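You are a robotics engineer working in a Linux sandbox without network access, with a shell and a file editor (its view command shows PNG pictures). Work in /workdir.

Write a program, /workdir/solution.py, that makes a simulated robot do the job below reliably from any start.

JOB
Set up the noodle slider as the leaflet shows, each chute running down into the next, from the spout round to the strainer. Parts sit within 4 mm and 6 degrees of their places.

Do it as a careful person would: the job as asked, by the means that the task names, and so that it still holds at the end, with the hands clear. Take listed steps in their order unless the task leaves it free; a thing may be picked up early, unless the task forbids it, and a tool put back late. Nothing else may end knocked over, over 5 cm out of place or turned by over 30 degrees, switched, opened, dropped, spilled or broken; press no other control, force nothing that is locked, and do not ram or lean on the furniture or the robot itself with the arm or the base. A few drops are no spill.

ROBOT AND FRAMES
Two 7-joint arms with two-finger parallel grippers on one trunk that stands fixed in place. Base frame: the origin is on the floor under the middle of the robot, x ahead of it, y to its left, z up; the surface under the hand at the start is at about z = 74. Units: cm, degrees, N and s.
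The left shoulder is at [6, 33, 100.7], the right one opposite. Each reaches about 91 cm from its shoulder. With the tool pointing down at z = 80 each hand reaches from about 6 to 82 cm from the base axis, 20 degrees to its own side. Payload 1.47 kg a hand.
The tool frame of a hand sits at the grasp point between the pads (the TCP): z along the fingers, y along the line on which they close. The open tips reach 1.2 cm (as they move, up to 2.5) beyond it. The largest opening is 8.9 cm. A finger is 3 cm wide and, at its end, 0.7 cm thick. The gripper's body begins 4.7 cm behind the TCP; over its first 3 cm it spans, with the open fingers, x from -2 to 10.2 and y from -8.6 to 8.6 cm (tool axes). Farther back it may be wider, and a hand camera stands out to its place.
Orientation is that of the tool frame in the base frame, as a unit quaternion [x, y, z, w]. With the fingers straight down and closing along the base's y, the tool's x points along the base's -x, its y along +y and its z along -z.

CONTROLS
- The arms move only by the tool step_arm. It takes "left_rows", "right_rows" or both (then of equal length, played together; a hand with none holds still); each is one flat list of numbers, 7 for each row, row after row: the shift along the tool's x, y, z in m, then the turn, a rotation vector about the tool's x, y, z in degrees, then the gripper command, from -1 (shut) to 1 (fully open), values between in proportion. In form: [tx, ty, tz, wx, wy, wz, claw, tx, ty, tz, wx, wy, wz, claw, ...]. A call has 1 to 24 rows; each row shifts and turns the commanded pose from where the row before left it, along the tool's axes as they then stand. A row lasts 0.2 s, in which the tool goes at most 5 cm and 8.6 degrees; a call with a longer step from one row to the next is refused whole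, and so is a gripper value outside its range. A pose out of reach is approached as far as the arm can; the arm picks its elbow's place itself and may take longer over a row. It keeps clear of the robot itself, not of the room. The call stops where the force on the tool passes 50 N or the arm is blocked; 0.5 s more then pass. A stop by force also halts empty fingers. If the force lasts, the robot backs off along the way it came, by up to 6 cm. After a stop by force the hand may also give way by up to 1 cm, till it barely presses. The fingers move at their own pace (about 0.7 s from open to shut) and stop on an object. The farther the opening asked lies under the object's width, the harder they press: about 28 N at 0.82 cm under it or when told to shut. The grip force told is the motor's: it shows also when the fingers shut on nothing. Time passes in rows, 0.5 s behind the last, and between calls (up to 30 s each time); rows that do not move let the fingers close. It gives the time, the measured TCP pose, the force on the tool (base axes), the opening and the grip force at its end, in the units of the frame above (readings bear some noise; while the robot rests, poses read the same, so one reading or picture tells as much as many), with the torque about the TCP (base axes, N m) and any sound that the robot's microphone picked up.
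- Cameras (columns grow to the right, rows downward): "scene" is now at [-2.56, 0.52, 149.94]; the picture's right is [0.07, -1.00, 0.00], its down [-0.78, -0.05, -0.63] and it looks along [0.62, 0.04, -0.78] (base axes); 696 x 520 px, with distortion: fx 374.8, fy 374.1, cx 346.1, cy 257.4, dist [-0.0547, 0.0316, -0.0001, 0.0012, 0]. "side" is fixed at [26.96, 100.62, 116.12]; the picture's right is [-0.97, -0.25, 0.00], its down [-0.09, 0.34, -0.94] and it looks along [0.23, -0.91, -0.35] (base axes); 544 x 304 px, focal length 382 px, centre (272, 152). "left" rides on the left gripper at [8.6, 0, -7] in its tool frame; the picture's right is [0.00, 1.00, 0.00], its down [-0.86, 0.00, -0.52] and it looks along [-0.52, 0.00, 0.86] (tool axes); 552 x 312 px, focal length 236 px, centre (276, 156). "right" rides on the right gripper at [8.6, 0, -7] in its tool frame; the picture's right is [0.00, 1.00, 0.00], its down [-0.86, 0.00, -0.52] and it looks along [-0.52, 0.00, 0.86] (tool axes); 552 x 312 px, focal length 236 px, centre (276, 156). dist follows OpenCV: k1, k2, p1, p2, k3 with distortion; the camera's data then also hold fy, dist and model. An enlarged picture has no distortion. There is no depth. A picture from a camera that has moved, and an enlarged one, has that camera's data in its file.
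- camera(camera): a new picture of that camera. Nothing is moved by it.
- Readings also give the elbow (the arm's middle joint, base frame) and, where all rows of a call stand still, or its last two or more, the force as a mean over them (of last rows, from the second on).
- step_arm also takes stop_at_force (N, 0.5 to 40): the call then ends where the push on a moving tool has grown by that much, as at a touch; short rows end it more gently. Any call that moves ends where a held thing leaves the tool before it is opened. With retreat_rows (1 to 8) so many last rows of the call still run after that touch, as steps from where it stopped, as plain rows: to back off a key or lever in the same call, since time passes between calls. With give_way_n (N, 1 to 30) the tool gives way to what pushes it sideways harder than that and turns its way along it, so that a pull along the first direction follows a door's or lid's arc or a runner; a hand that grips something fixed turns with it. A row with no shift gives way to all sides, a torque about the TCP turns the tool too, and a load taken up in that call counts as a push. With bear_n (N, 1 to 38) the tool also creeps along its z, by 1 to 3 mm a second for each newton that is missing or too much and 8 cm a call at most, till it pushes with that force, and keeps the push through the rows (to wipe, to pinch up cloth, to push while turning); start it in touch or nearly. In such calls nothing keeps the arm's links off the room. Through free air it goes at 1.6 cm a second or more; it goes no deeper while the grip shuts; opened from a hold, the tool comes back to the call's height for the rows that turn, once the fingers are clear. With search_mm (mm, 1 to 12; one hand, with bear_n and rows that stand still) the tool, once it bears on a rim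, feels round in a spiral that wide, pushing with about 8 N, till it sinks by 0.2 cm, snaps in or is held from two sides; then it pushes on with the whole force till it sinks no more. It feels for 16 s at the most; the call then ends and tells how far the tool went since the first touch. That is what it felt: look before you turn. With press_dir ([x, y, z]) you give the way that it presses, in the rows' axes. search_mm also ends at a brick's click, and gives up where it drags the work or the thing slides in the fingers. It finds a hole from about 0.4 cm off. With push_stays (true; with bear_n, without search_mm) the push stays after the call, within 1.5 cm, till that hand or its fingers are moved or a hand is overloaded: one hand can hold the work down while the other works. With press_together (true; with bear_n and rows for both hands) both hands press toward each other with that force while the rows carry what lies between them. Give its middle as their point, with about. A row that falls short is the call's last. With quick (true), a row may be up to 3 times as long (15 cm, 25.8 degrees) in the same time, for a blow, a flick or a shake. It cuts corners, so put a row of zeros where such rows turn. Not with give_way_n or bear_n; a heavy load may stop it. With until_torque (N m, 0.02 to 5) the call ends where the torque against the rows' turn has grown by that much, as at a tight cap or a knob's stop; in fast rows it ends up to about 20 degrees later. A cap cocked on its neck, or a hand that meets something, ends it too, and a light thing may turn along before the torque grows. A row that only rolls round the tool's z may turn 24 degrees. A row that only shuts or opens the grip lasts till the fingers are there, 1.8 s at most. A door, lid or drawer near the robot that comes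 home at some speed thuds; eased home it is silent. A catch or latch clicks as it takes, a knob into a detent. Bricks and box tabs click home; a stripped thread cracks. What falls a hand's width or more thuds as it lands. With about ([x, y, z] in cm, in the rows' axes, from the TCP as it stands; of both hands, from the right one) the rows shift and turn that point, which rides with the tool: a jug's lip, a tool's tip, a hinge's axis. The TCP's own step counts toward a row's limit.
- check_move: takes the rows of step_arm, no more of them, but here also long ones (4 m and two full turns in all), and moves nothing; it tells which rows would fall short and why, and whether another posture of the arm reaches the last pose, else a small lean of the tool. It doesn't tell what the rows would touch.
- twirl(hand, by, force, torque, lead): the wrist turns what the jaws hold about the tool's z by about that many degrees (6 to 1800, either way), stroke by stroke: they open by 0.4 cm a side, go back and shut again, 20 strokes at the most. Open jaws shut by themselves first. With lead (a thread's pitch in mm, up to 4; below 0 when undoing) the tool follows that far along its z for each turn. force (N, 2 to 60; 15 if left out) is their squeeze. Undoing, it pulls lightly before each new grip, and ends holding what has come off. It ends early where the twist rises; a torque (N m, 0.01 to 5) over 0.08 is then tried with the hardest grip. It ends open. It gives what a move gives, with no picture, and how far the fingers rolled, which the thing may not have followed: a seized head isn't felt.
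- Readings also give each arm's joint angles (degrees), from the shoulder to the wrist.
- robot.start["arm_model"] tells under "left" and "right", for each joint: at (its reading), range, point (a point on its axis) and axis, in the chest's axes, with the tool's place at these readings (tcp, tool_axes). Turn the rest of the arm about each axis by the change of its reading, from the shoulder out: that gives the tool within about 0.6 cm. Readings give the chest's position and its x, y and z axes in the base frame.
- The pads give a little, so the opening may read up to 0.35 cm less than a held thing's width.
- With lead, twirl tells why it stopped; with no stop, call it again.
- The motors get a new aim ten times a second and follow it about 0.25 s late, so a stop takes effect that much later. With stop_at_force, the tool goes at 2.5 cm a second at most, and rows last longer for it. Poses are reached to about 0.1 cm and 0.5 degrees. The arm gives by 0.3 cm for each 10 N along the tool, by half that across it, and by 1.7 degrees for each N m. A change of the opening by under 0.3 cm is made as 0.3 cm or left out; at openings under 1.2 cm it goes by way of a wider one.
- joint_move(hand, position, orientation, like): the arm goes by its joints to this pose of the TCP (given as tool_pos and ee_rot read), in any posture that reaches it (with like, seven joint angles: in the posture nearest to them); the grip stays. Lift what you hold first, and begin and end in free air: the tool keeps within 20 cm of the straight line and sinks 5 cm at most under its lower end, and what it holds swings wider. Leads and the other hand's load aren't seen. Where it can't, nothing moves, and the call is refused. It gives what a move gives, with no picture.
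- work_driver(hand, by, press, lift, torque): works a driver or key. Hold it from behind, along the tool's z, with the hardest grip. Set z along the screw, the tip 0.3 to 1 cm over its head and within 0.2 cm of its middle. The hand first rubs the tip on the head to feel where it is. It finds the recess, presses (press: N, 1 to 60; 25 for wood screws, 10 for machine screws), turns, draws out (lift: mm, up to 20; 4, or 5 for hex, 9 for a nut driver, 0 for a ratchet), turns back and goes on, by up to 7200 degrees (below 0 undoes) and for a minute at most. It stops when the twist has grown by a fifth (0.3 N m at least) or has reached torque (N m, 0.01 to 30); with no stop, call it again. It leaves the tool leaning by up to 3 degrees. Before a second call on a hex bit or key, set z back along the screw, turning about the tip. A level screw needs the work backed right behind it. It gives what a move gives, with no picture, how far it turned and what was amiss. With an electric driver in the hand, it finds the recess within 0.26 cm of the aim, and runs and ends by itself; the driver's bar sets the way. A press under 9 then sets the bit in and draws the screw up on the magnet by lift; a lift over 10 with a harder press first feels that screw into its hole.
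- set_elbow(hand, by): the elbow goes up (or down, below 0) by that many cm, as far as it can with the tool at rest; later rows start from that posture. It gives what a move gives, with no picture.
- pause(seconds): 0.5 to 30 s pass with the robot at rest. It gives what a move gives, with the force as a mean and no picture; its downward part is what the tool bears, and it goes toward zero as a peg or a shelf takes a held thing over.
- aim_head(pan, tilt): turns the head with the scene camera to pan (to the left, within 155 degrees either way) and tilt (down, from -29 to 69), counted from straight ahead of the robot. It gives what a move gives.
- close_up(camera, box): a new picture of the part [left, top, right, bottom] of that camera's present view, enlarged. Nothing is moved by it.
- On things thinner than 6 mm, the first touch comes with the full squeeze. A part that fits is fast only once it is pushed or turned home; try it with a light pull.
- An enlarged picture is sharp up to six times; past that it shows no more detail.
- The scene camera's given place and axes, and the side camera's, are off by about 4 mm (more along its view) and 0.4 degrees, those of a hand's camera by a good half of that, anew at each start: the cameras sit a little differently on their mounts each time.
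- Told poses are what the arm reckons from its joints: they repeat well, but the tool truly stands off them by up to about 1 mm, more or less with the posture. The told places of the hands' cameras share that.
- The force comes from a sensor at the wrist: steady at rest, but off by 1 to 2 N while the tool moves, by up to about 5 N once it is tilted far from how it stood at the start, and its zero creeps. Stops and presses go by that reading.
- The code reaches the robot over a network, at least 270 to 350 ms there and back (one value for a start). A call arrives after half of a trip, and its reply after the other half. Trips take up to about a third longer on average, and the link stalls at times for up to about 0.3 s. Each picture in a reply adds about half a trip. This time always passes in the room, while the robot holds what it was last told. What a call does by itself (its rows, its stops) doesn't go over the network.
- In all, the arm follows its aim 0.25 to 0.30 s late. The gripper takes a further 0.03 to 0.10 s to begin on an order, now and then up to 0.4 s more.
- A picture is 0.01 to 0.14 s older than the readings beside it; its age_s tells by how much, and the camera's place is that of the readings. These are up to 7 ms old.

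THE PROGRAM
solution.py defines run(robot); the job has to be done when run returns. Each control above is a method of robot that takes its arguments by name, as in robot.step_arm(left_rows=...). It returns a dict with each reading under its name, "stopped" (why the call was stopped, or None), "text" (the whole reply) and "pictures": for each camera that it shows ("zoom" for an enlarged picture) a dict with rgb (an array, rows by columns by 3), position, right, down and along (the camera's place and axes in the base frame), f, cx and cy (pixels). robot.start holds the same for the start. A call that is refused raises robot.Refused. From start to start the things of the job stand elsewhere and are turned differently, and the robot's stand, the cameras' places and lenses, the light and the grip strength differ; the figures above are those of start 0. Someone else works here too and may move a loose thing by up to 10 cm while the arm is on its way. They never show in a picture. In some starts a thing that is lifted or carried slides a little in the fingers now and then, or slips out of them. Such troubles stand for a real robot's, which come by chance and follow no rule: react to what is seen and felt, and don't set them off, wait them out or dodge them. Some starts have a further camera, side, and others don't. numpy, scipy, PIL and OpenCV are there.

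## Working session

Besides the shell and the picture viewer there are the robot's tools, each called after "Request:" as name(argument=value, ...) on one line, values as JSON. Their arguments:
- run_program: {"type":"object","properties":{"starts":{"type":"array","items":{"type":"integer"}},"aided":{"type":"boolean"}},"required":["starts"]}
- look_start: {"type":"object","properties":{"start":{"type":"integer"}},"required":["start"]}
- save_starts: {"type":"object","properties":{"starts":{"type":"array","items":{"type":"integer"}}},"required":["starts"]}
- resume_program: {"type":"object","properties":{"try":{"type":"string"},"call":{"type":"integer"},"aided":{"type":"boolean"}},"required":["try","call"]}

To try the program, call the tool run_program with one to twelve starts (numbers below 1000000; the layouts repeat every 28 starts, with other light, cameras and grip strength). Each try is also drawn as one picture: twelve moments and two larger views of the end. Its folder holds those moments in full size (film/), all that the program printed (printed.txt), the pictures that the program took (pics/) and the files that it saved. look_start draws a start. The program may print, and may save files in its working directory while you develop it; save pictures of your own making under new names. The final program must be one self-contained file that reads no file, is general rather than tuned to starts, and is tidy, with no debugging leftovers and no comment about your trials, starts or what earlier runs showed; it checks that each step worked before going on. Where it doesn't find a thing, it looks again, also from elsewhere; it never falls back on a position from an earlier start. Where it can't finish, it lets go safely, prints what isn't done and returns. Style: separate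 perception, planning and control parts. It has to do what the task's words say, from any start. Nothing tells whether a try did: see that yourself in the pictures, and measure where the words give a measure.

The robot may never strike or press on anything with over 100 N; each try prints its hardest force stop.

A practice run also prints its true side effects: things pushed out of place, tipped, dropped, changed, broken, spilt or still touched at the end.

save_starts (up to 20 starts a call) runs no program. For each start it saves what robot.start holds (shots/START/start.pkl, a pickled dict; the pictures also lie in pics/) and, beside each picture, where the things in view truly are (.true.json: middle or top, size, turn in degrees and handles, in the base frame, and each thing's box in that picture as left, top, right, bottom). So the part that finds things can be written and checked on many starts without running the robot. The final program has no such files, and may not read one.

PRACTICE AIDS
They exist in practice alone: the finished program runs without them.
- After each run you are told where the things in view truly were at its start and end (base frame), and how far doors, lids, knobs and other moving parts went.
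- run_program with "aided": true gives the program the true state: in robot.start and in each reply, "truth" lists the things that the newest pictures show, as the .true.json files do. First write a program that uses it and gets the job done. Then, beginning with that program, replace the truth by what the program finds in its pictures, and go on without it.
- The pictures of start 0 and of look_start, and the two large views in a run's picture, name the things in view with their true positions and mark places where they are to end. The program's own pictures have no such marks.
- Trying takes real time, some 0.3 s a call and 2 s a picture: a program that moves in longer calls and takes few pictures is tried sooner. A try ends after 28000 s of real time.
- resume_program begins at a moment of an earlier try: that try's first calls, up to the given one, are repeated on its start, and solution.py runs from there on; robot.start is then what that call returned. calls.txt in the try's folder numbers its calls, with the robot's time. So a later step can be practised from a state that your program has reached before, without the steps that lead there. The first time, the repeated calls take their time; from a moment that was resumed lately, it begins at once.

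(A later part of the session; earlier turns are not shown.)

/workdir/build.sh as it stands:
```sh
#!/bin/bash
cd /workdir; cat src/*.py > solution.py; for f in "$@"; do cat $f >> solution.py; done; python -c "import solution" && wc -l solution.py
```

```bash
cd /workdir && cat src/40_planning.py
```

```text
# ------------------------------------------------------------------ planning

SHOULDERS = {"left": np.array([6.0, 33.0, 100.7]), "right": np.array([6.0, -33.0, 100.7])}
UPPER_ARM, FOREARM = np.array([5.25, 29.3]), np.array([-7.75, 34.25])     # across and along each link
WRIST_OFFSET, TOOL_LENGTH = 7.6, 24.68
HOVER = 7.0
FAR = 3.0


@dataclass
class Postures:
    joints: np.ndarray
    links: np.ndarray         # the elbow, the wrist and the back of the hand
    strain: np.ndarray        # 0 where the arm is at ease, over 1 where it can't hold the pose


def postures(side, tools):
    """The arm's postures, elbow up, for an array of tool poses."""
    tools = np.reshape(tools, (-1, 4, 4))
    along = tools[:, :3, 2]
    back = tools[:, :3, 3] - TOOL_LENGTH * along - SHOULDERS[side]
    (upper, fore), (kink1, kink2) = np.hypot(*np.transpose([UPPER_ARM, FOREARM])), np.arctan2(*np.transpose([UPPER_ARM, FOREARM]))
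    forearm = unit(back * (1, 1, 0))
    for _ in range(10):
        wrist = back + WRIST_OFFSET * unit(np.sum(forearm * along, 1, keepdims=True) * along - forearm)
        span, outward = np.linalg.norm(wrist, axis=1), unit(wrist * (1, 1, 0))
        bend = np.arccos(np.clip((span ** 2 - upper ** 2 - fore ** 2) / (2 * upper * fore), -1, 1))
        lift = np.arccos(wrist[:, 2] / span) - np.arctan2(fore * np.sin(bend), upper + fore * np.cos(bend))
        pitch = (lift + bend - kink2)[:, None]
        forearm = np.sin(pitch) * outward + np.cos(pitch) * Z
    sideways = np.cross(Z, outward)
    hand = np.stack([np.cross(sideways, forearm), sideways, forearm], 1) @ (tools[:, :3, :3] * (-1, -1, 1))
    mirror = -1 if side == "left" else 1
    joints = np.degrees(np.column_stack([
        mirror * np.arctan2(wrist[:, 1], wrist[:, 0]), lift - kink1, 0 * lift, bend + kink1 - kink2,
        mirror * np.arctan2(hand[:, 1, 2], hand[:, 0, 2]), np.arccos(np.clip(hand[:, 2, 2], -1, 1)),
        mirror * np.arctan2(hand[:, 2, 1], -hand[:, 2, 0])]))
    elbow = upper * (np.sin(lift)[:, None] * outward + np.cos(lift)[:, None] * Z)
    strain = np.max([0 * span, (span - (upper + fore - 6)) / 4.5, (joints[:, 3] - 155) / 18, (35 - joints[:, 5]) / 23,
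                     (np.abs(joints[:, 4]) - 45) / 55, (np.abs(joints[:, 6]) - 105) / 45], axis=0)
    return Postures(joints, np.stack([elbow, wrist, back], 1) + SHOULDERS[side], strain)


def limb_bodies(side, tool):
    """The upper arm and the forearm, from the elbow out."""
    elbow, wrist, _ = postures(side, tool).links[0]
    return [(LIMB_SHAPE, pointing(elbow, end)) for end in (SHOULDERS[side], wrist)]


def poses_between(side, start, goal, shares):
    """Tool poses on the straight way; the hand rolls the way round that the wrist allows."""
    yaws, swings = [], []
    for pose, roll in zip((start, goal), postures(side, [start, goal]).joints[:, 6]):
        swings.append(unit(np.cross(-Z, pose[:3, 2])) * (180 - tilt_of(pose)))
        about = heading(pose[:3, 3] - SHOULDERS[side]) + (roll if side == "left" else -roll)
        yaws.append(about + wrap(heading((turn(-swings[-1]) @ pose)[:, 0]) - about))
    shares = np.asarray(shares, float)[:, None]
    swing = Rotation.from_rotvec(swings[0] + shares * (swings[1] - swings[0]), degrees=True)
    roll = Rotation.from_rotvec((180 + yaws[0] + shares * (yaws[1] - yaws[0])) * Z, degrees=True)
    poses = np.tile(np.eye(4), (len(shares), 1, 1))
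    poses[:, :3, :3] = (swing * roll).as_matrix() @ DOWN[:3, :3]
    poses[:, :3, 3] = start[:3, 3] + shares * (goal[:3, 3] - start[:3, 3])
    return poses


def sweep_between(side, start, goal):
    """How far the tool goes and turns on the straight way."""
    poses = poses_between(side, start, goal, np.linspace(0, 1, 5))
    return distance_between(start, goal), 4 * max(map(angle_between, poses, poses[1:]))


def straight_in(tool):
    """Tool poses on the way from the hover to a grasp."""
    return [tool @ shift(z=-back) for back in (0, 1.5, 3, 5, HOVER)]


class Load:
    """The hand at some opening, with the shape that it may hold and that shape's pose in the tool frame."""

    def __init__(self, opening, shape=None, pose=None):
        self.boxes = np.concatenate([finger_boxes(opening), HAND_BOXES])
        self.opening, self.shape, self.pose = opening, shape, pose


class Obstacles:
    def __init__(self, bodies, table=-np.inf):
        self.points = np.vstack([np.empty((0, 3))] + [apply(pose, shape.cloud) for shape, pose in bodies]).astype(np.float32)
        self.table = table

    def box_gap(self, frame, boxes):
        local = (self.points - frame[:3, 3].astype(np.float32)) @ frame[:3, :3].astype(np.float32)
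        for axis in (2, 1, 0):
            local = local[(local[:, axis] > boxes[:, 0, axis].min() - FAR) & (local[:, axis] < boxes[:, 1, axis].max() + FAR)]
        outside = np.maximum(np.maximum(boxes[:, 0] - local[:, None], local[:, None] - boxes[:, 1]), 0)
        lowest = frame[2, 3] + (boxes * frame[2, :3]).min(1).sum(1).min()
        return min(lowest - self.table, np.sqrt((outside ** 2).sum(2).min(initial=FAR ** 2)))

    def link_gap(self, start, end, radius):
        lowest = min(start[2], end[2]) - radius
        points = self.points[self.points[:, 2] > lowest - FAR] - start
        share = np.clip(points @ (end - start) / np.sum((end - start) ** 2), 0, 1)
        nearest = np.linalg.norm(points - share[:, None] * (end - start), axis=1).min(initial=FAR + radius)
        return min(lowest - self.table, nearest - radius)

    def gap(self, tool, links, load):
        """The clearance of arm, hand and load, up to FAR."""
        elbow, wrist, back = links
        gaps = [self.box_gap(tool, load.boxes), self.link_gap(elbow, wrist, 7.0), self.link_gap(wrist, back, 5.5),
                self.link_gap(back, apply(tool, (0, 0, -19)), 5.0)]
        if load.shape is not None:
            gaps.append(self.box_gap(tool @ load.pose, load.shape.boxes))
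        return min(gaps)

    def least_gap(self, side, tools, load):
        return min(self.gap(tool, links, load) for tool, links in zip(tools, postures(side, tools).links))

    def hand_gap(self, tool, opening):
        """The clearance of the hand alone, on its straight way to or from the pose."""
        return min(self.box_gap(pose, Load(opening).boxes) for pose in straight_in(tool))


def plan_route(side, start, goal, load, obstacles, caution=1.0):
    """The shortest of the clear ways that rise, pass at most one via point and come down; None if none is.
    With less caution it passes things closer and strains the arm more."""
    ends = [(pose, obstacles.least_gap(side, [pose], load)) for pose in (start, goal)]
    if ends[1][1] < 0.02:
        return None
    most_strain = max(1.45 - 0.45 * caution, postures(side, [start, goal]).strain.max() + 0.05)
    rises = (0, 3, 6, 10, 15, 21, 28)
    nodes = [shift(z=rise) @ pose for pose in (start, goal) for rise in rises]
    middle = poses_between(side, start, goal, [0.5])[0]
    for x, y, z in itertools.product((32, 42, 52, 62)[load.shape is not None:], (-20, -10, 0, 10, 20), (14, 22, 30, 38, 46)):
        nodes.append(make_pose((x, middle[1, 3] + y, obstacles.table + z), middle[:3, :3]))

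    @cache
    def clear(a, b):
        length, angle = sweep_between(side, nodes[a], nodes[b])
        tools = poses_between(side, nodes[a], nodes[b], np.linspace(0, 1, int(length / 1.5 + angle / 6) + 2))
        posture = postures(side, tools)
        if posture.strain.max() > most_strain:
            return False
        for k in sorted(range(len(tools)), key=lambda k: (k % 4, -k)):
            needed = min(2.2, 3 * caution, *(gap - 0.15 + 0.12 * caution * max(distance_between(tools[k], end) - 2, 0) for end, gap in ends))
            if obstacles.gap(tools[k], posture.links[k], load) < needed:
                return False
        return True

    count, places = len(rises), np.array(nodes)[:, :3, 3]
    lengths = np.linalg.norm(places[:, None] - places, axis=2)
    vias = [[]] + [[k] for k in range(2 * count, len(nodes)) if postures(side, nodes[k]).strain[0] < 1]
    routes = [list(dict.fromkeys([0, up, *via, count + down, count]))
              for up in range(count) for down in range(count) for via in vias]
    for route in sorted(routes, key=lambda r: lengths[r[:-1], r[1:]].sum() + 3 * len(r) + 12 * (max(r) >= 2 * count)):
        legs = list(zip(route, route[1:]))
        if all(clear(*leg) for leg in [legs[0], legs[-1]] + legs[1:-1]):
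            return [nodes[k] for k in route[1:]]
    return None


def high_over(side, point):
    """An easy pose, fingers down, above all things on the table and as nearly over the point as the arm reaches."""
    out = (point - SHOULDERS[side])[:2]
    return shift(*SHOULDERS[side][:2], 113) @ turn(Z, heading(out)) @ shift(np.clip(np.linalg.norm(out), 31, 53)) @ turn(Z, 180) @ DOWN


def cheapest(options, estimate, cost):
    """Gives the options of finite cost, the cheapest first; estimate is a lower bound that is quick to get."""
    waiting = []
    for number, option in enumerate(sorted(options, key=estimate)):
        while waiting and waiting[0][0] <= estimate(option):
            yield heapq.heappop(waiting)[2]
        if cost(option) < np.inf:
            heapq.heappush(waiting, (cost(option), number, option))
    yield from (option for _, _, option in sorted(waiting))


def crowding(gap, least):
    """The cost of a clearance."""
    return 2.5 * max(1 - gap / 1.8, 0) if gap > least else np.inf


def effort_of(side, tools, lift, steepest=60):
    """The cost of coming straight to each of the tool poses and rising from it."""
    strain = np.max([postures(side, t).strain for t in (tools, tools @ shift(z=-HOVER), shift(z=lift) @ tools)], axis=0)
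    slant = np.degrees(np.arccos(np.clip(-tools[:, 2, 2], -1, 1)))
    return np.where((strain < 1) & (slant < steepest), 2 * strain ** 2 + slant / 48 + (np.maximum(slant - 40, 0) / 30) ** 2, np.inf)


@dataclass(eq=False)
class Reach:
    """A hand's way to a thing in some pose."""
    side: str
    thing: Thing
    grasp: Grasp
    tool: np.ndarray
    obstacles: Obstacles
    effort: float = 0.0

    @classmethod
    def options(cls, thing, pose, grasps, obstacles):
        tools = pose @ np.array([grasp.pose for grasp in grasps])
        return [cls(side, thing, grasp, tool, obstacles, effort + grasp.cost / 2) for side in SHOULDERS
                for grasp, tool, effort in zip(grasps, tools, effort_of(side, tools, thing.kind.lift)) if effort < np.inf]

    @property
    def above(self):
        return shift(z=self.thing.kind.lift) @ self.tool

    def resembles(self, other):
        return self.side == other.side and distance_between(self.tool, other.tool) < 1 and angle_between(self.tool, other.tool) < 10

    def clearance(self, spare):
        """The room round the hand while its fingers are open by that much more than the thing's width."""
        if self.obstacles.least_gap(self.side, [self.tool], Load(self.grasp.width)) < 0.05:
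            return 0.0
        tools = straight_in(self.tool) + [self.above] * (not self.thing.held_by)
        return self.obstacles.least_gap(self.side, tools, Load(self.grasp.width + spare))


class Taking(Reach):
    @cached_property
    def room(self):
        """The clearance and the opening with which the fingers come in best."""
        own, best = Obstacles([(self.thing.kind.shape, self.tool @ invert(self.grasp.pose))]), (0.0, None)
        for spare in (2.4, 1.6, 1.0):
            if best[0] < spare / 2:
                gap = min(self.clearance(spare), 0.75 * spare)
                if gap > best[0] + 0.1 and own.hand_gap(self.tool, self.grasp.width + spare) > 0.15:
                    best = gap, self.grasp.width + spare
        return best

    @property
    def cost(self):
        return self.effort + crowding(self.room[0], 0.15)

    def leads_to(self, tool, caution):
        """Whether the lifted thing can be carried to this tool pose."""
        load = Load(self.grasp.width, self.thing.kind.shape, invert(self.grasp.pose))
        return plan_route(self.side, self.above, tool, load, self.obstacles, caution) is not None


class Setting(Reach):
    @cached_property
    def cost(self):
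        return self.effort + crowding(self.clearance(0.3), 0.05)


@dataclass
class Plan:
    """How a part is taken and set down: by one hand, or by two with a handover between them."""
    taking: Taking
    setting: Setting

    @property
    def estimate(self):
        return self.taking.effort + self.setting.effort + angle_between(self.taking.tool, self.setting.tool) / 400

    @property
    def cost(self):
        known = self.estimate + self.setting.cost - self.setting.effort
        return known + self.taking.cost - self.taking.effort if known < np.inf else known


def hands_fit(giving, taking):
    """The room that two hands have on one part while the one comes in and the other leaves."""
    if giving.pose[:3, 2] @ taking.pose[:3, 2] > 0.75:
        return 0.0
    gap = Obstacles(hand_bodies(giving.pose, giving.width)).hand_gap(taking.pose, taking.width + 1.6)
    return gap and min(gap, Obstacles(hand_bodies(taking.pose, taking.width)).hand_gap(giving.pose, giving.width + 1.0) + 0.2)


class Planner:
    """Plans how a loose part gets to its place; bias(reach) makes some reaches cost more."""

    def __init__(self, scene, thing, place, obstacles, bias=lambda reach: 0):
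        self.scene, self.thing, self.obstacles, self.bias = scene, thing, obstacles, bias
        self.settings = self.reaches(Setting, place, thing.kind.grasps)

    def reaches(self, sort, pose, grasps):
        reaches = sort.options(self.thing, pose, grasps, self.obstacles)
        for reach in reaches:
            reach.effort += self.bias(reach)
        return reaches

    def in_one_hand(self):
        """The plans without a handover, the best first."""
        plans = [Plan(taking, setting) for taking in self.reaches(Taking, self.thing.pose, self.thing.kind.grasps)
                 for setting in self.settings if (taking.side, taking.grasp.family) == (setting.side, setting.grasp.family)]
        return cheapest(plans, attrgetter("estimate"), attrgetter("cost"))

    def direct(self):
        return next((plan for plan in itertools.islice(self.in_one_hand(), 8) if plan.taking.leads_to(plan.setting.above, 1.0)), None)

    def by_handover(self):
        """Where no handover suits any taking, the plan at least gets the part lifted out to a better place."""
        takings = self.reaches(Taking, self.thing.pose, self.thing.kind.pinches + self.thing.kind.grasps)
        takings = list(itertools.islice(cheapest(takings, attrgetter("effort"), attrgetter("cost")), 30))
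        pairs = ((taking, handover) for taking in takings if (handover := self.handover(taking.side, taking.grasp))
                 and taking.leads_to(handover.pose @ taking.grasp.pose, 0.3))
        if found := list(itertools.islice(pairs, 6)):
            taking, handover = min(found, key=lambda pair: pair[0].cost + pair[1].cost)
            return Plan(taking, handover.setting)
        settings = cheapest(self.settings, attrgetter("effort"), attrgetter("cost"))
        return next((Plan(takings[0], setting) for setting in settings if takings and setting.side != takings[0].side), None)

    def handover(self, side, giving):
        """How the other hand takes the part over from this one, which holds it by the given grasp."""
        fit = cache(lambda grasp: crowding(hands_fit(giving, grasp), 0.5))
        options = [(setting, grasp) for setting in self.settings if setting.side != side
                   for grasp in self.thing.kind.grasps if grasp.family == setting.grasp.family]

        def cost(option):
            return fit(option[1]) + option[0].cost if fit(option[1]) < np.inf else np.inf

        tried = set()
        for setting, grasp in cheapest(options, lambda option: option[0].effort, cost):
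            if grasp not in tried and len(tried) < 3:
                tried.add(grasp)
                if meeting := self.meeting({side: giving, setting.side: grasp}):
                    return Handover(grasp, meeting[1], setting, meeting[0] + cost((setting, grasp)))
        return None

    @cached_property
    def meeting_points(self):
        """Points in the air with their costs: low ones over a bare stretch of the table are best."""
        spots = [np.array([x, y, self.scene.table]) for x in range(34, 63, 7) for y in range(-32, 33, 8)]
        tall = self.obstacles.points[self.obstacles.points[:, 2] > self.scene.table + 1.5, :2]
        return [(height / 10 + 2 * (np.linalg.norm(tall - spot[:2], axis=1).min() < 6), shift(*spot + height * Z))
                for spot in spots if self.scene.on_table(spot, 10) for height in (10, 15, 21, 28)]

    def meeting(self, grasps):
        """The cost and the part's pose at which the two hands best hold it by these grasps; None if there is none."""
        left, right = (grasps[side].pose for side in ("left", "right"))
        across = unit(right[:3, 2] - left[:3, 2])
        ahead = unit(np.cross(left[:3, 2] + right[:3, 2] + 0.01 * left[:3, 0], across))
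        level = make_pose(rotation=[ahead, across, np.cross(ahead, across)]) @ shift(*-self.thing.kind.shape.centre)
        attitudes = [turn(Z, yaw) @ turn(X, roll) @ turn(Y, pitch) @ level
                     for yaw, roll, pitch in itertools.product((0, 30, -30, 60, -60), (0, 20, -20), range(0, 360, 30))]
        attitudes = [pose for pose in attitudes if max((pose @ left)[2, 2], (pose @ right)[2, 2]) < 0.2]
        costs, points = zip(*self.meeting_points)
        costs, poses = np.repeat(costs, len(attitudes)), (np.array(points)[:, None] @ np.reshape(attitudes, (-1, 4, 4))).reshape(-1, 4, 4)
        for side, grasp in grasps.items():
            usable = costs < np.inf
            costs[usable] += effort_of(side, poses[usable] @ grasp.pose, 0, steepest=102)
        ranking = np.argsort(costs)[:min(80, np.sum(costs < np.inf))]
        return next(((costs[k], poses[k]) for k in ranking if self.has_room(poses[k], grasps)), None)

    def has_room(self, pose, grasps):
        """Whether the part in this pose and the arms that hold it keep clear of all things and of each other."""
        ways = {side: straight_in(pose @ grasp.pose)[::4] for side, grasp in grasps.items()}
        left, right = (postures(side, ways[side]).links[0, 1] for side in ("left", "right"))
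        if left[1] - right[1] < 15 or self.obstacles.box_gap(pose, self.thing.kind.shape.boxes) < 2.2:
            return False
        return all(obstacles.least_gap(side, ways[side], Load(grasps[side].width + 1.6)) > 2.2
                   for side, other in itertools.permutations(grasps)
                   for obstacles in (self.obstacles, Obstacles(limb_bodies(other, ways[other][0]))))


@dataclass
class Handover:
    grasp: Grasp              # of the hand that takes over
    pose: np.ndarray          # of the part while both hold it
    setting: Setting
    cost: float


def rank_parts(scene, step):
    """The loose parts that suit the step; first the one that leaves the best choice for the like steps to come."""
    parts = scene.loose(step.kind)
    if len(parts) < 2:
        return parts
    steps, costs = [s for s in scene.undone() if s.kind is step.kind], {}
    for (k, later), part in itertools.product(enumerate(steps), parts):
        mounted = [(s.kind.shape, scene.base.pose @ s.place) for s in steps[:k]]
        obstacles = Obstacles([thing.body for thing in scene.placed(*(parts if k else [part]))] + mounted, scene.table)
        plan = next(Planner(scene, part, scene.base.pose @ later.place, obstacles).in_one_hand(), None)
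        costs[part, k] = plan.cost if plan else 20 if k else 50
    orders = sorted(itertools.permutations(parts), key=lambda order: sum(costs[part, k] for k, part in enumerate(order)))
    return list(dict.fromkeys(order[0] for order in orders))


def resting_places(scene, thing, origin):
    """Poses in which a held thing can be left: in the holder, on a bare spot upright or as it lay, or where it lay."""
    kind, points = thing.kind, Obstacles([other.body for other in scene.placed()]).points[:, :2]
    origins = [] if origin is None else [origin]
    yield from (seat @ symmetry for seat in scene.holder_seats(kind) for symmetry in kind.symmetries())
    attitudes = [make_pose(rotation=pose[:3, :3]) @ shift(*-kind.shape.centre) for pose in (np.eye(4), *origins)]
    spots = [np.array([x, y, scene.table]) for x in range(32, 65, 4) for y in range(-44, 45, 4)]
    rooms = [np.linalg.norm(points - spot[:2], axis=1).min() - kind.shape.radius for spot in spots]
    for room, spot in sorted(zip(rooms, spots), key=lambda item: np.linalg.norm(item[1] - thing.centre) - 5 * min(item[0], 8)):
        if room > 2 and scene.on_table(spot, kind.shape.radius + 5):
            for attitude, yaw in itertools.product(attitudes, (0, 45, -45, 90, -90, 180)):
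                yield shift(*spot) @ shift(z=-kind.shape.bottom(attitude)) @ turn(Z, yaw) @ attitude
    yield from origins


class SeatSearch:
    """Where a seat may lie off its measured place, as far as tries that came down on its rim have told."""

    def __init__(self, kind, seat):
        sides = max(kind.turns, 4)
        self.kind, self.walls = kind, np.array([(seat @ turn(Z, 360 * k / sides))[:2, 0] for k in range(sides)])
        self.offsets = kind.play * np.mgrid[-4:4.1:0.25, -4:4.1:0.25].reshape(2, -1).T
        self.chances = (1 + np.sum((self.offsets / kind.play) ** 2, axis=1)) ** -2

    def catching(self, aim, walls):
        """For each offset of the seat, the chance that a try at the aim comes down on one of these walls."""
        return 0.5 + 0.5 * np.tanh(2.5 * ((aim - self.offsets) @ walls.T).max(1) / self.kind.play - 0.75)

    def aim(self):
        likely = self.offsets[np.argsort(-self.chances)[:100]]
        return min(likely, key=lambda aim: self.catching(aim, self.walls) @ self.chances)

    def note_miss(self, aim, touch):
        """touch is how far off its axis the part was borne; on a peg that is too little to tell the side."""
        touched = self.walls[self.walls @ touch > 0.9]
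        if self.kind.entry == PEG_LENGTH or not len(touched):
            touched = self.walls
        self.chances = self.chances * (0.15 * self.catching(aim, self.walls) + 0.85 * self.catching(aim, touched))


def plan_viewpoints(side, point, distance, count, obstacles):
    """Tool poses, as different as can be, from which the empty hand's camera looks at the point."""
    azimuth = heading(point - SHOULDERS[side])
    tools = []
    for pitch, roll in itertools.product((10, -5, 25, 40), (0, 45, -45, 95, -95)):
        camera = shift(*point) @ turn(Z, azimuth + 180 + roll) @ turn(Y, CAMERA_PITCH - pitch) @ DOWN
        camera[:3, :3] = (camera @ CAMERA_MOUNT)[:3, :3]
        tool = camera @ shift(z=-distance) @ invert(CAMERA_MOUNT)
        if postures(side, tool).strain[0] < 0.7 and obstacles.least_gap(side, [tool], Load(8.8)) > 2.5:
            tools.append(tool)
    chosen = tools[:1]
    while len(chosen) < min(count, len(tools)):
        chosen.append(max(tools, key=lambda tool: min(
            angle_between(tool, other) + 3 * distance_between(tool @ CAMERA_MOUNT, other @ CAMERA_MOUNT) for other in chosen)))
    return sorted(chosen, key=lambda tool: postures(side, tool).joints[0, 6])


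def plan_glances(side, tool, opening, landmarks, obstacles, bodies):
    """Tool poses on either side of the given one, turned like it, from which the camera sees the landmarks."""
    level = turn(Z, heading(tool[:, 1]) - 90)

    def merit(offset):
        pose = shift(*apply(level, offset)) @ tool
        to_camera = invert(pose @ CAMERA_MOUNT)
        seen = apply(to_camera, landmarks)
        rays = seen / seen[:, 2:]
        depths = cast_rays(rays, [(shape, to_camera @ place) for shape, place in [(finger_shape(opening), pose), *bodies]])[0]
        share = np.mean((depths > seen[:, 2] - 0.3) & (np.abs(rays[:, :2]) < (1.05, 0.58)).all(1) & (seen[:, 2] > 0))
        return share - 0.03 * np.linalg.norm(np.abs(offset) - (0, 4.5, 0)), pose

    glances = []
    for sign in (1, -1):
        offsets = itertools.product((-6, -3, 0, 3, 6), sign * np.array([2.5, 4.5, 7]), (0, 2, 4, 8))
        poses = (pose for _, pose in sorted(map(merit, offsets), key=itemgetter(0), reverse=True)
                 if postures(side, pose).strain[0] < 1 and obstacles.least_gap(side, [pose], Load(opening)) > 1.7)
        glances += itertools.islice(poses, 1)
    return glances
```

```bash
cd /workdir && ./build.sh debug_tail.py dbg_a.py && cat debug_tail.py dbg_a.py | head -200
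```

```text
2347 solution.py


# ---- debug hooks (practice only)
import pickle as _pk, time as _tm, traceback as _tb
np.set_printoptions(precision=2, suppress=True, linewidth=200)
_LOG = []
def _wrap(cls, name, after):
    old = getattr(cls, name)
    def new(self, *a, **k):
        r = old(self, *a, **k); after(self, r, *a, **k); return r
    setattr(cls, name, new)
_N = [0]
def _saw(self, view, camera, box=None):
    _N[0] += 1; view.number = _N[0]
    cv2.imwrite(f"v{_N[0]:03d}.png", np.ascontiguousarray(view.rgb[:, :, ::-1]).astype(np.uint8))
    _LOG.append(("view", _N[0], camera, view.focal, view.middle, view.pose, view.tone, self.errors[camera].copy()))
_wrap(Eyes, "view", _saw)
_run = run
def run(robot):
    t = _tm.time()
    try:
        _run(robot)
    except Exception:
        print(_tb.format_exc()[-350:]); _tb.print_exc(file=open("trace.txt", "w"))
    _pk.dump(_LOG, open("log.pkl", "wb"))
    print("real", round(_tm.time() - t), "cpu", round(_tm.process_time()))
_SHAPES = {"base": BASE, "holder": HOLDER, "leaflet": LEAFLET, "carton": CARTON, "riser": RISER, "cup": CUP, "strainer": STRAINER, "pump": PUMP, "chute": CHUTE, "spout": SPOUT, **{f"p{k}": p for k, p in enumerate(PILLARS)}}
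def _name(shape):
    for n, k in _SHAPES.items():
        if k.shape is shape: return n
    return round(float(np.abs(shape.corners[:, 1]).min() * 2), 1)
_fit_pose = fit_pose
_last = [None]
def fit_pose(views, shape, guess, spread, others=(), axes=None):
    fit = _fit_pose(views, shape, guess, spread, others, axes)
    fit.record = dict(views=[v.number for v in views], shape=_name(shape), guess=guess, spread=spread, others=[(_name(s), p) for s, p in others],
                      screens=[[(_name(s), p) for s, p in v.screens] for v in views], axes=axes, pose=fit.pose, quality=fit.quality, support=fit.support, firmness=fit.firmness, stage=_stage[-1])
    _LOG.append(("fit", fit.record)); _last[0] = fit
    return fit
_credit = credit
def credit(views, shape, fit, others):
    c = _credit(views, shape, fit, others); _last[0] = fit; fit.record["credit"] = c
    return c
_stage = [""]
_out = open("detail.txt", "w")
def _say(*a):
    print(*a, file=_out, flush=True)
def _staged(cls, name):
    old = getattr(cls, name)
    def new(self, *a, **k):
        _stage.append(name)
        try: return old(self, *a, **k)
        finally: _stage.pop()
    setattr(cls, name, new)
def _before(cls, name, first):
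    old = getattr(cls, name)
    def new(self, *a, **k):
        first(self, *a, **k); return old(self, *a, **k)
    setattr(cls, name, new)
_init = Trouble.__init__
def _trouble(self, text):
    _say("   !! call", _calls[0], text); _init(self, text)
Trouble.__init__ = _trouble
def _delta(a, b): return "d%s r%s" % (b[:3, 3] - a[:3, 3], rotation_vector(b @ invert(a)).round(1))
def _fitline(tag):
    f = _last[0]; r = f.record
    _say("  ", tag, "v", r["views"], "q %.2f f %.2f s %.2f c %.2f" % (f.quality, f.firmness, f.support, r.get("credit", -1)), _delta(r["guess"], f.pose))
_calls = [0]
def _called(self, reply, control, **k):
    _calls[0] += 1
    if reply.get("stopped"): _say("   stop at call", _calls[0], reply["stopped"][:110])
    for line in reply["text"].split("\n"):
        if "out of reach" in line or "sound" in line or "heard" in line: _say("   NOTE call", _calls[0], line[:200])
    if control == "joint_move" and abs(reply[k["hand"] + "_joint angles"][2]) > 8: _say("   jump call", _calls[0], _posture(_job[0].arms[k["hand"]]))
    if control == "set_elbow": _say("   elbow by %.1f" % k["by"], _posture(_job[0].arms[k["hand"]]))
    if "truth" in reply: _LOG.append(("truth", _calls[0], reply["truth"]))
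    if _calls[0] % 100 == 0: _pk.dump(_LOG, open("log.pkl", "wb"))
_wrap(Link, "call", _called)
_job = [None]
_wrap(Job, "__init__", lambda self, r, robot: _job.__setitem__(0, self))
_old_update = Scene.update
def _show(t): return (t.name[:9], *np.round(t.centre, 1).tolist(), round(heading(t.pose[:, 0])), round(tilt_of(t.pose)))
def _update(self, views):
    before = {t: t.pose for t in self.fixtures + self.parts}
    _old_update(self, views)
    _say("   survey v", views[0].number, "lost", [t.name for t in before if t.lost], "changed", [_show(t) for t in before if t.pose is not before[t]])
Scene.update = _update
_wrap(Scene, "review", lambda self, r, thing, views: thing.lost and _fitline("review lost " + thing.name))
_wrap(Scene, "traces_of", lambda self, r, part, views: _say("   traces of", part.name, np.round(r, 1).tolist()))
_wrap(Scene, "locate", lambda self, r, part, views: (_say("   locate v", [v.number for v in views], "LOST" if part.lost else _show(part)), _fitline("  last fit")))
def _cal(self, r):
    _say(*[(c, e[:3, 3], rotation_vector(e)) for c, e in self.eyes.errors.items()], self.scene.base.pose[:3, 3], heading(self.scene.base.pose[:, 0]))
_wrap(Job, "calibrate", _cal)
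_before(Job, "mount", lambda self, step: _say("==", step.name, "call", _calls[0], "t", self.link.readings["clock"]))
_before(Job, "put_down", lambda self, arm: _say("   PUT DOWN call", _calls[0]))
_before(Job, "hand_over", lambda self, arm, step: _say("   HANDOVER call", _calls[0]))
_before(Job, "set_in", lambda self, arm, goal: _say("   set in at", goal[:3, 3], "call", _calls[0]))
_wrap(Planner, "handover", lambda self, h, side, g: h and self.thing.held_by and _say("   meeting", apply(h.pose, self.thing.kind.shape.centre), "cost %.1f" % h.cost, "slants %.0f %.0f" % (180 - tilt_of(h.pose @ g.pose), 180 - tilt_of(h.pose @ h.grasp.pose)), "lean %.0f" % (180 - tilt_of(h.grasp.pose))))
_wrap(Scene, "measure", lambda self, r, *a, **k: _fitline("measure"))
_wrap(Scene, "measure_hold", lambda self, r, kind, views, tool, hold: (_fitline("hold"), r is not None and (distance_between(r, hold) > 0.4 or angle_between(r, hold) > 4) and _say("   HOLD MOVED", _delta(hold, r))))
_wrap(Scene, "measure_seat", lambda self, r, *a, **k: _fitline("seat"))
_wrap(Job, "approach", lambda self, t, *a: _say("   plan", t.side, "cost %.1f gap %.2f w %.2f slant %.0f" % (t.cost, t.room[0], t.grasp.width, 180 - tilt_of(t.tool)), "set by", self.plan.setting.side, _posture(self.arms[t.side])))
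def _posture(arm):
    p = postures(arm.side, arm.pose)
    return "J %s model J7 %.0f elbow off %.0f" % (np.round(arm.link.readings[arm.side + "_joint angles"]).astype(int), p.joints[0, 6], np.linalg.norm(p.links[0, 0] - arm.link.readings[arm.side + "_elbow"]))
_wrap(Job, "let_go", lambda self, r, arm: _say("   left at", _posture(arm)))
_wrap(Arm, "set_opening", lambda self, r, o: _say("   opening %.2f ->" % o, self.width, "F", self.link.readings[self.side + "_contact_force"], "call", _calls[0]))
_wrap(Arm, "feel", lambda self, r, goal, **k: r and _say("   feel", r, _delta(goal, self.pose), "F", self.link.readings[self.side + "_contact_force"], "M", self.link.readings[self.side + "_moment"]))
_trace = []
_wrap(Arm, "lower_into", lambda self, r, tool: (_trace.clear(), _trace.extend([(self.pose @ self.hold - tool @ self.hold)[:3, 3], "a%.1f" % angle_between(self.pose, tool), round(self.upward_force, 1)])))
_aim = [0]
_wrap(SeatSearch, "aim", lambda self, r: _aim.__setitem__(0, r))
_wrap(Arm, "slide", lambda self, r, *a, **k: _trace.append(round(float(self.upward_force), 1)))
_wrap(Arm, "poke", lambda self, r, tool, most: _say("   poke", r[0] == 0, "%.2f" % r[0], "aim", _aim[0], "touch", r[1], "<%.1f" % most, *_trace))
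def _sits(self, r, step, pose):
    if _stage[-1] != "find":
        place = step.kind.nearest(self.place_of(step) @ step.sags[0], pose)
        _say("   SITS", r, apply(pose, step.kind.shape.centre) - apply(place, step.kind.shape.centre), rotation_vector(pose @ invert(place)).round(1))
_wrap(Scene, "sits_right", _sits)
for _n in ("review", "find", "locate", "measure", "measure_hold", "measure_seat"): _staged(Scene, _n)
_staged(Job, "calibrate")
```

Request:
run_program(starts=[34,29,35,31,40,41,56,58])

```text
start 34: the program ran to its end; ended at 1338 s after 717 calls; force stops 0; side effects: none; picture: runs/037_start34/film.png
truly, at the start (base frame, cm): shortest pillar middle [36.0, 47.0, 76.8], turned -120.0 degrees; noodle chute middle [29.1, -35.4, 76.4], turned -77.0 degrees; short pillar middle [57.2, 40.6, 79.7], turned -88.0 degrees; noodle chute middle [49.1, -27.5, 76.4], turned -129.0 degrees; tall pillar middle [57.7, 24.4, 82.0], turned -88.0 degrees; noodle chute middle [62.2, -4.2, 76.4], turned -92.0 degrees; tallest pillar middle [57.4, 35.2, 84.2], turned -88.0 degrees; noodle chute middle [60.2, -29.9, 76.4], turned -96.0 degrees; water pump middle [60.9, 10.6, 76.0], turned -4.0 degrees; noodle strainer middle [28.8, 32.0, 75.6], turned 79.0 degrees; dipping cup middle [29.7, 20.7, 76.8], turned -74.0 degrees; riser pipe middle [57.1, 46.0, 85.0], turned -88.0 degrees; water spout middle [27.5, 3.0, 76.1], turned 34.0 degrees; slider base middle [45.3, 0.0, 76.6], turned -90.0 degrees; pillar holder middle [57.4, 35.2, 75.0], turned -88.0 degrees; slider leaflet middle [77.4, 1.0, 87.3], turned -88.0 degrees
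truly, at the end (base frame, cm): shortest pillar middle [39.1, -5.5, 77.5], turned -90.0 degrees; noodle chute middle [44.6, 3.0, 94.9], turned 0.0 degrees; short pillar middle [47.6, -11.0, 79.7], turned -90.0 degrees; noodle chute middle [47.6, -11.0, 85.9], turned -180.0 degrees; tall pillar middle [53.1, -2.5, 82.0], turned -90.0 degrees; noodle chute middle [53.1, -2.5, 90.4], turned -90.0 degrees; tallest pillar middle [44.6, 3.0, 84.2], turned -91.0 degrees; noodle chute middle [39.1, -5.5, 81.4], turned 90.0 degrees; water pump middle [39.1, 10.6, 78.0], turned 0.0 degrees; noodle strainer middle [39.1, 3.1, 77.6], turned 122.0 degrees; dipping cup middle [51.1, 10.6, 78.8], turned -77.0 degrees; riser pipe middle [39.1, 10.2, 89.0], turned -90.0 degrees; water spout middle [39.0, 6.0, 99.8], turned -90.0 degrees
At the strainer: the strainer is no longer between the fingers.
At the strainer: the right hand has no clear way.
The noodle slider is set up.
real 2531 cpu 120

start 29: the program ran to its end; ended at 1536 s after 804 calls; force stops 0; side effects: none; picture: runs/037_start29/film.png
truly, at the start (base frame, cm): shortest pillar middle [70.6, 27.0, 76.8], turned 72.0 degrees; noodle chute middle [26.0, -36.0, 76.4], turned 91.0 degrees; short pillar middle [54.0, 27.0, 79.7], turned -93.0 degrees; noodle chute middle [36.5, -41.3, 76.4], turned -93.0 degrees; tall pillar middle [53.0, 10.9, 82.0], turned -93.0 degrees; noodle chute middle [49.9, -41.4, 76.4], turned -83.0 degrees; tallest pillar middle [53.7, 21.7, 84.2], turned -93.0 degrees; noodle chute middle [66.5, -36.1, 76.4], turned 105.0 degrees; water pump middle [49.3, 42.0, 76.0], turned 174.0 degrees; noodle strainer middle [43.4, 19.3, 75.6], turned -64.0 degrees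; dipping cup middle [28.8, -8.1, 76.8], turned 40.0 degrees; riser pipe middle [54.3, 32.4, 85.0], turned -93.0 degrees; water spout middle [34.9, 22.3, 76.1], turned 106.0 degrees; slider base middle [45.3, -10.0, 76.6], turned -90.0 degrees; pillar holder middle [53.7, 21.7, 75.0], turned -93.0 degrees; slider leaflet middle [71.4, -0.1, 87.3], turned -92.0 degrees
truly, at the end (base frame, cm): shortest pillar middle [39.8, -16.8, 77.5], turned 2.0 degrees; noodle chute middle [39.8, -16.8, 81.4], turned 92.0 degrees; short pillar middle [48.4, -22.1, 79.7], turned -178.0 degrees; noodle chute middle [48.4, -22.1, 85.9], turned -178.0 degrees; tall pillar middle [53.7, -13.4, 82.0], turned -88.0 degrees; noodle chute middle [53.7, -13.4, 90.4], turned -88.0 degrees; tallest pillar middle [45.0, -8.2, 84.2], turned -88.0 degrees; noodle chute middle [45.0, -8.2, 94.9], turned 2.0 degrees; water pump middle [39.3, -0.7, 78.0], turned -178.0 degrees; noodle strainer middle [39.5, -8.2, 77.6], turned -54.0 degrees; dipping cup middle [51.2, -0.3, 78.8], turned 45.0 degrees; riser pipe middle [39.4, -1.1, 89.0], turned -88.0 degrees; water spout middle [39.6, -5.3, 99.8], turned -88.0 degrees
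At the strainer: the strainer doesn't sit right.
At the strainer: the fingers didn't shut on the strainer.
The noodle slider is set up.
real 2871 cpu 129

start 35: the program ran to its end; ended at 1326 s after 702 calls; force stops 0; side effects: none; picture: runs/037_start35/film.png
truly, at the start (base frame, cm): shortest pillar middle [70.4, 44.8, 76.8], turned 82.0 degrees; noodle chute middle [27.8, -33.5, 76.4], turned 85.0 degrees; short pillar middle [52.8, 39.8, 79.7], turned -90.0 degrees; noodle chute middle [40.3, -32.7, 76.4], turned -103.0 degrees; tall pillar middle [52.8, 23.6, 82.0], turned -90.0 degrees; noodle chute middle [52.0, -25.2, 76.4], turned -96.0 degrees; tallest pillar middle [52.8, 34.4, 84.2], turned -90.0 degrees; noodle chute middle [56.6, -40.9, 76.4], turned 6.0 degrees; water pump middle [33.6, 22.4, 76.0], turned -10.0 degrees; noodle strainer middle [69.0, 24.2, 75.6], turned -80.0 degrees; dipping cup middle [42.8, 41.7, 76.8], turned -72.0 degrees; riser pipe middle [52.8, 45.2, 85.0], turned -90.0 degrees; water spout middle [27.7, 15.0, 76.1], turned 171.0 degrees; slider base middle [45.3, 0.0, 76.6], turned -90.0 degrees; pillar holder middle [52.8, 34.4, 75.0], turned -90.0 degrees; slider leaflet middle [74.3, -7.5, 87.3], turned -108.0 degrees
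truly, at the end (base frame, cm): shortest pillar middle [39.0, -5.5, 77.5], turned 90.0 degrees; noodle chute middle [39.0, -5.5, 81.4], turned 90.0 degrees; short pillar middle [47.5, -11.0, 79.7], turned -90.0 degrees; noodle chute middle [53.0, -2.6, 90.4], turned -90.0 degrees; tall pillar middle [53.0, -2.5, 82.0], turned -90.0 degrees; noodle chute middle [47.6, -11.0, 85.9], turned -180.0 degrees; tallest pillar middle [44.5, 3.0, 84.2], turned -90.0 degrees; noodle chute middle [44.5, 3.0, 94.9], turned 0.0 degrees; water pump middle [39.1, 10.6, 78.0], turned 0.0 degrees; noodle strainer middle [39.1, 3.1, 77.6], turned -79.0 degrees; dipping cup middle [51.1, 10.5, 78.8], turned -70.0 degrees; riser pipe middle [39.0, 10.2, 89.0], turned -90.0 degrees; water spout middle [39.0, 6.0, 99.8], turned -90.0 degrees
The noodle slider is set up.
real 2476 cpu 114

start 31: the program ran to its end; ended at 1527 s after 833 calls; force stops 0; side effects: none; picture: runs/037_start31/film.png
truly, at the start (base frame, cm): shortest pillar middle [27.1, 18.4, 76.8], turned -3.0 degrees; noodle chute middle [28.2, -12.1, 76.4], turned 108.0 degrees; short pillar middle [57.5, 34.3, 79.7], turned -102.0 degrees; noodle chute middle [38.1, -31.2, 76.4], turned -99.0 degrees; tall pillar middle [54.0, 18.4, 82.0], turned -102.0 degrees; noodle chute middle [54.1, -30.6, 76.4], turned 69.0 degrees; tallest pillar middle [56.4, 29.0, 84.2], turned -102.0 degrees; noodle chute middle [60.4, -2.7, 76.4], turned -88.0 degrees; water pump middle [44.2, 30.9, 76.0], turned 113.0 degrees; noodle strainer middle [26.5, 10.8, 75.6], turned -152.0 degrees; dipping cup middle [34.4, 32.0, 76.8], turned 171.0 degrees; riser pipe middle [58.7, 39.5, 85.0], turned -102.0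 degrees; water spout middle [39.2, 45.0, 76.1], turned -25.0 degrees; slider base middle [45.3, -5.0, 76.6], turned -90.0 degrees; pillar holder middle [56.4, 29.0, 75.0], turned -102.0 degrees
truly, at the end (base frame, cm): shortest pillar middle [39.0, -10.5, 77.5], turned 0.0 degrees; noodle chute middle [39.0, -10.5, 81.4], turned 90.0 degrees; short pillar middle [47.5, -16.0, 79.7], turned -180.0 degrees; noodle chute middle [47.5, -16.0, 85.9], turned -180.0 degrees; tall pillar middle [53.0, -7.5, 82.0], turned -90.0 degrees; noodle chute middle [44.4, -2.0, 94.9], turned 0.0 degrees; tallest pillar middle [44.4, -2.0, 84.2], turned -90.0 degrees; noodle chute middle [52.9, -7.5, 90.4], turned -90.0 degrees; water pump middle [38.9, 5.5, 78.0], turned 90.0 degrees; noodle strainer middle [39.0, -1.9, 77.6], turned -154.0 degrees; dipping cup middle [51.0, 5.6, 78.8], turned 172.0 degrees; riser pipe middle [38.9, 5.2, 89.0], turned -90.0 degrees; water spout middle [38.8, 1.0, 99.8], turned -90.0 degrees
The noodle slider is set up.
real 3064 cpu 118

start 40: the program ran to its end; ended at 1486 s after 818 calls; force stops 0; side effects: none; picture: runs/037_start40/film.png
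truly, at the start (base frame, cm): shortest pillar middle [41.8, 33.8, 76.8], turned -140.0 degrees; noodle chute middle [37.4, -15.5, 76.4], turned -77.0 degrees; short pillar middle [61.1, 25.8, 79.7], turned -97.0 degrees; noodle chute middle [39.4, -46.4, 76.4], turned -67.0 degrees; tall pillar middle [59.2, 9.7, 82.0], turned -97.0 degrees; noodle chute middle [56.0, -41.3, 76.4], turned -70.0 degrees; tallest pillar middle [60.5, 20.4, 84.2], turned -97.0 degrees; noodle chute middle [68.6, -36.0, 76.4], turned -93.0 degrees; water pump middle [35.4, 0.5, 76.0], turned 154.0 degrees; noodle strainer middle [49.5, 11.4, 75.6], turned 77.0 degrees; dipping cup middle [71.6, 26.8, 76.8], turned -167.0 degrees; riser pipe middle [61.7, 31.1, 85.0], turned -97.0 degrees; water spout middle [60.8, 46.8, 76.1], turned 7.0 degrees; slider base middle [55.3, -10.0, 76.6], turned -90.0 degrees; slider leaflet middle [83.8, -1.3, 87.3], turned -90.0 degrees
truly, at the end (base frame, cm): shortest pillar middle [49.0, -15.6, 77.5], turned -180.0 degrees; noodle chute middle [63.0, -12.6, 90.4], turned -90.0 degrees; short pillar middle [57.5, -21.0, 79.7], turned -180.0 degrees; noodle chute middle [49.1, -15.6, 81.4], turned 90.0 degrees; tall pillar middle [63.0, -12.5, 82.0], turned -90.0 degrees; noodle chute middle [54.5, -7.0, 94.9], turned 0.0 degrees; tallest pillar middle [54.5, -7.0, 84.2], turned -91.0 degrees; noodle chute middle [57.5, -21.1, 85.9], turned -180.0 degrees; water pump middle [49.0, 0.6, 78.0], turned -180.0 degrees; noodle strainer middle [49.0, -7.0, 77.6], turned 79.0 degrees; dipping cup middle [61.0, 0.5, 78.8], turned -167.0 degrees; riser pipe middle [49.1, 0.2, 89.0], turned -90.0 degrees; water spout middle [49.1, -4.0, 99.8], turned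 -90.0 degrees
At the strainer: the strainer is no longer between the fingers.
The noodle slider is set up.
real 2778 cpu 121

start 41: the program ran to its end; ended at 1343 s after 726 calls; force stops 0; side effects: none; picture: runs/037_start41/film.png
truly, at the start (base frame, cm): shortest pillar middle [46.4, 11.8, 76.8], turned 51.0 degrees; noodle chute middle [38.2, -32.5, 76.4], turned -76.0 degrees; short pillar middle [67.5, 27.1, 79.7], turned -102.0 degrees; noodle chute middle [47.7, -35.6, 76.4], turned -76.0 degrees; tall pillar middle [64.3, 11.2, 82.0], turned -102.0 degrees; noodle chute middle [56.8, -41.0, 76.4], turned 88.0 degrees; tallest pillar middle [66.4, 21.8, 84.2], turned -102.0 degrees; noodle chute middle [64.9, -43.9, 76.4], turned -106.0 degrees; water pump middle [59.6, 40.0, 76.0], turned -38.0 degrees; noodle strainer middle [37.3, -4.3, 75.6], turned 94.0 degrees; dipping cup middle [44.3, 37.3, 76.8], turned 135.0 degrees; riser pipe middle [68.6, 32.4, 85.0], turned -102.0 degrees; water spout middle [52.2, 16.9, 76.1], turned 112.0 degrees; slider base middle [55.3, -10.0, 76.6], turned -90.0 degrees
truly, at the end (base frame, cm): shortest pillar middle [48.9, -15.5, 77.5], turned 0.0 degrees; noodle chute middle [57.4, -21.0, 85.9], turned -180.0 degrees; short pillar middle [57.5, -21.0, 79.7], turned -180.0 degrees; noodle chute middle [48.9, -15.5, 81.4], turned 90.0 degrees; tall pillar middle [62.9, -12.5, 82.0], turned -90.0 degrees; noodle chute middle [62.9, -12.5, 90.4], turned -90.0 degrees; tallest pillar middle [54.4, -7.0, 84.2], turned -90.0 degrees; noodle chute middle [54.4, -7.0, 94.9], turned 0.0 degrees; water pump middle [49.0, 0.6, 78.0], turned -90.0 degrees; noodle strainer middle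 [49.0, -6.9, 77.6], turned 96.0 degrees; dipping cup middle [61.0, 0.6, 78.8], turned 135.0 degrees; riser pipe middle [49.0, 0.2, 89.0], turned -90.0 degrees; water spout middle [49.1, -4.0, 99.8], turned -90.0 degrees
The noodle slider is set up.
real 2503 cpu 110

start 56: the program ran to its end; ended at 1212 s after 675 calls; force stops 0; side effects: none; picture: runs/037_start56/film.png
truly, at the start (base frame, cm): shortest pillar middle [55.2, 44.8, 76.8], turned -165.0 degrees; noodle chute middle [34.5, -12.0, 76.4], turned 83.0 degrees; short pillar middle [64.3, 37.5, 79.7], turned -98.0 degrees; noodle chute middle [40.3, -30.0, 76.4], turned -123.0 degrees; tall pillar middle [62.2, 21.5, 82.0], turned -98.0 degrees; noodle chute middle [52.7, -25.5, 76.4], turned 93.0 degrees; tallest pillar middle [63.6, 32.2, 84.2], turned -98.0 degrees; noodle chute middle [68.7, -17.2, 76.4], turned -95.0 degrees; water pump middle [41.1, 25.1, 76.0], turned -110.0 degrees; noodle strainer middle [52.9, 52.9, 75.6], turned -105.0 degrees; dipping cup middle [52.3, 25.0, 76.8], turned 96.0 degrees; riser pipe middle [65.0, 42.9, 85.0], turned -98.0 degrees; water spout middle [36.3, 35.9, 76.1], turned -113.0 degrees; slider base middle [50.3, 0.0, 76.6], turned -90.0 degrees; pillar holder middle [63.6, 32.2, 75.0], turned -98.0 degrees
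truly, at the end (base frame, cm): shortest pillar middle [44.1, -5.5, 77.5], turned 180.0 degrees; noodle chute middle [44.1, -5.5, 81.4], turned 90.0 degrees; short pillar middle [52.5, -11.0, 79.7], turned 180.0 degrees; noodle chute middle [58.0, -2.5, 90.4], turned -90.0 degrees; tall pillar middle [58.1, -2.5, 82.0], turned -90.0 degrees; noodle chute middle [52.5, -11.0, 85.9], turned 180.0 degrees; tallest pillar middle [49.6, 3.0, 84.2], turned -91.0 degrees; noodle chute middle [49.5, 3.0, 94.9], turned 0.0 degrees; water pump middle [44.1, 10.6, 78.0], turned -90.0 degrees; noodle strainer middle [44.1, 3.1, 77.6], turned -107.0 degrees; dipping cup middle [56.1, 10.5, 78.8], turned 96.0 degrees; riser pipe middle [44.2, 10.2, 89.0], turned -90.0 degrees; water spout middle [44.3, 6.0, 99.8], turned -90.0 degrees
The noodle slider is set up.
real 2290 cpu 108

start 58: the program ran to its end; ended at 1334 s after 704 calls; force stops 0; side effects: none; picture: runs/037_start58/film.png
truly, at the start (base frame, cm): shortest pillar middle [48.3, 39.4, 76.8], turned 115.0 degrees; noodle chute middle [32.8, 0.8, 76.4], turned -99.0 degrees; short pillar middle [59.5, 36.9, 79.7], turned -90.0 degrees; noodle chute middle [35.6, -34.9, 76.4], turned 60.0 degrees; tall pillar middle [59.5, 20.7, 82.0], turned -90.0 degrees; noodle chute middle [53.8, -27.4, 76.4], turned -92.0 degrees; tallest pillar middle [59.5, 31.5, 84.2], turned -90.0 degrees; noodle chute middle [64.9, -37.5, 76.4], turned 84.0 degrees; water pump middle [71.7, 32.4, 76.0], turned -8.0 degrees; noodle strainer middle [43.5, 25.4, 75.6], turned -66.0 degrees; dipping cup middle [76.8, 41.9, 76.8], turned -23.0 degrees; riser pipe middle [59.5, 42.3, 85.0], turned -90.0 degrees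; water spout middle [32.6, 13.6, 76.1], turned 23.0 degrees; slider base middle [50.3, 0.0, 76.6], turned -90.0 degrees; slider leaflet middle [78.8, 2.3, 87.3], turned -101.0 degrees
truly, at the end (base frame, cm): shortest pillar middle [43.8, -5.4, 77.5], turned 180.0 degrees; noodle chute middle [52.3, -10.9, 85.9], turned 180.0 degrees; short pillar middle [52.3, -10.9, 79.7], turned 180.0 degrees; noodle chute middle [49.4, 3.1, 94.9], turned 0.0 degrees; tall pillar middle [57.9, -2.5, 82.0], turned -90.0 degrees; noodle chute middle [57.9, -2.5, 90.4], turned -90.0 degrees; tallest pillar middle [49.4, 3.1, 84.2], turned -90.0 degrees; noodle chute middle [43.9, -5.4, 81.4], turned 90.0 degrees; water pump middle [43.9, 10.6, 78.0], turned 0.0 degrees; noodle strainer middle [43.9, 3.2, 77.6], turned -69.0 degrees; dipping cup middle [55.9, 10.6, 78.8], turned -16.0 degrees; riser pipe middle [43.8, 10.3, 89.0], turned -90.0 degrees; water spout middle [43.8, 6.1, 99.8], turned -90.0 degrees
At the shortest pillar: the shortest pillar slipped out of the fingers.
The noodle slider is set up.
real 2560 cpu 120
```

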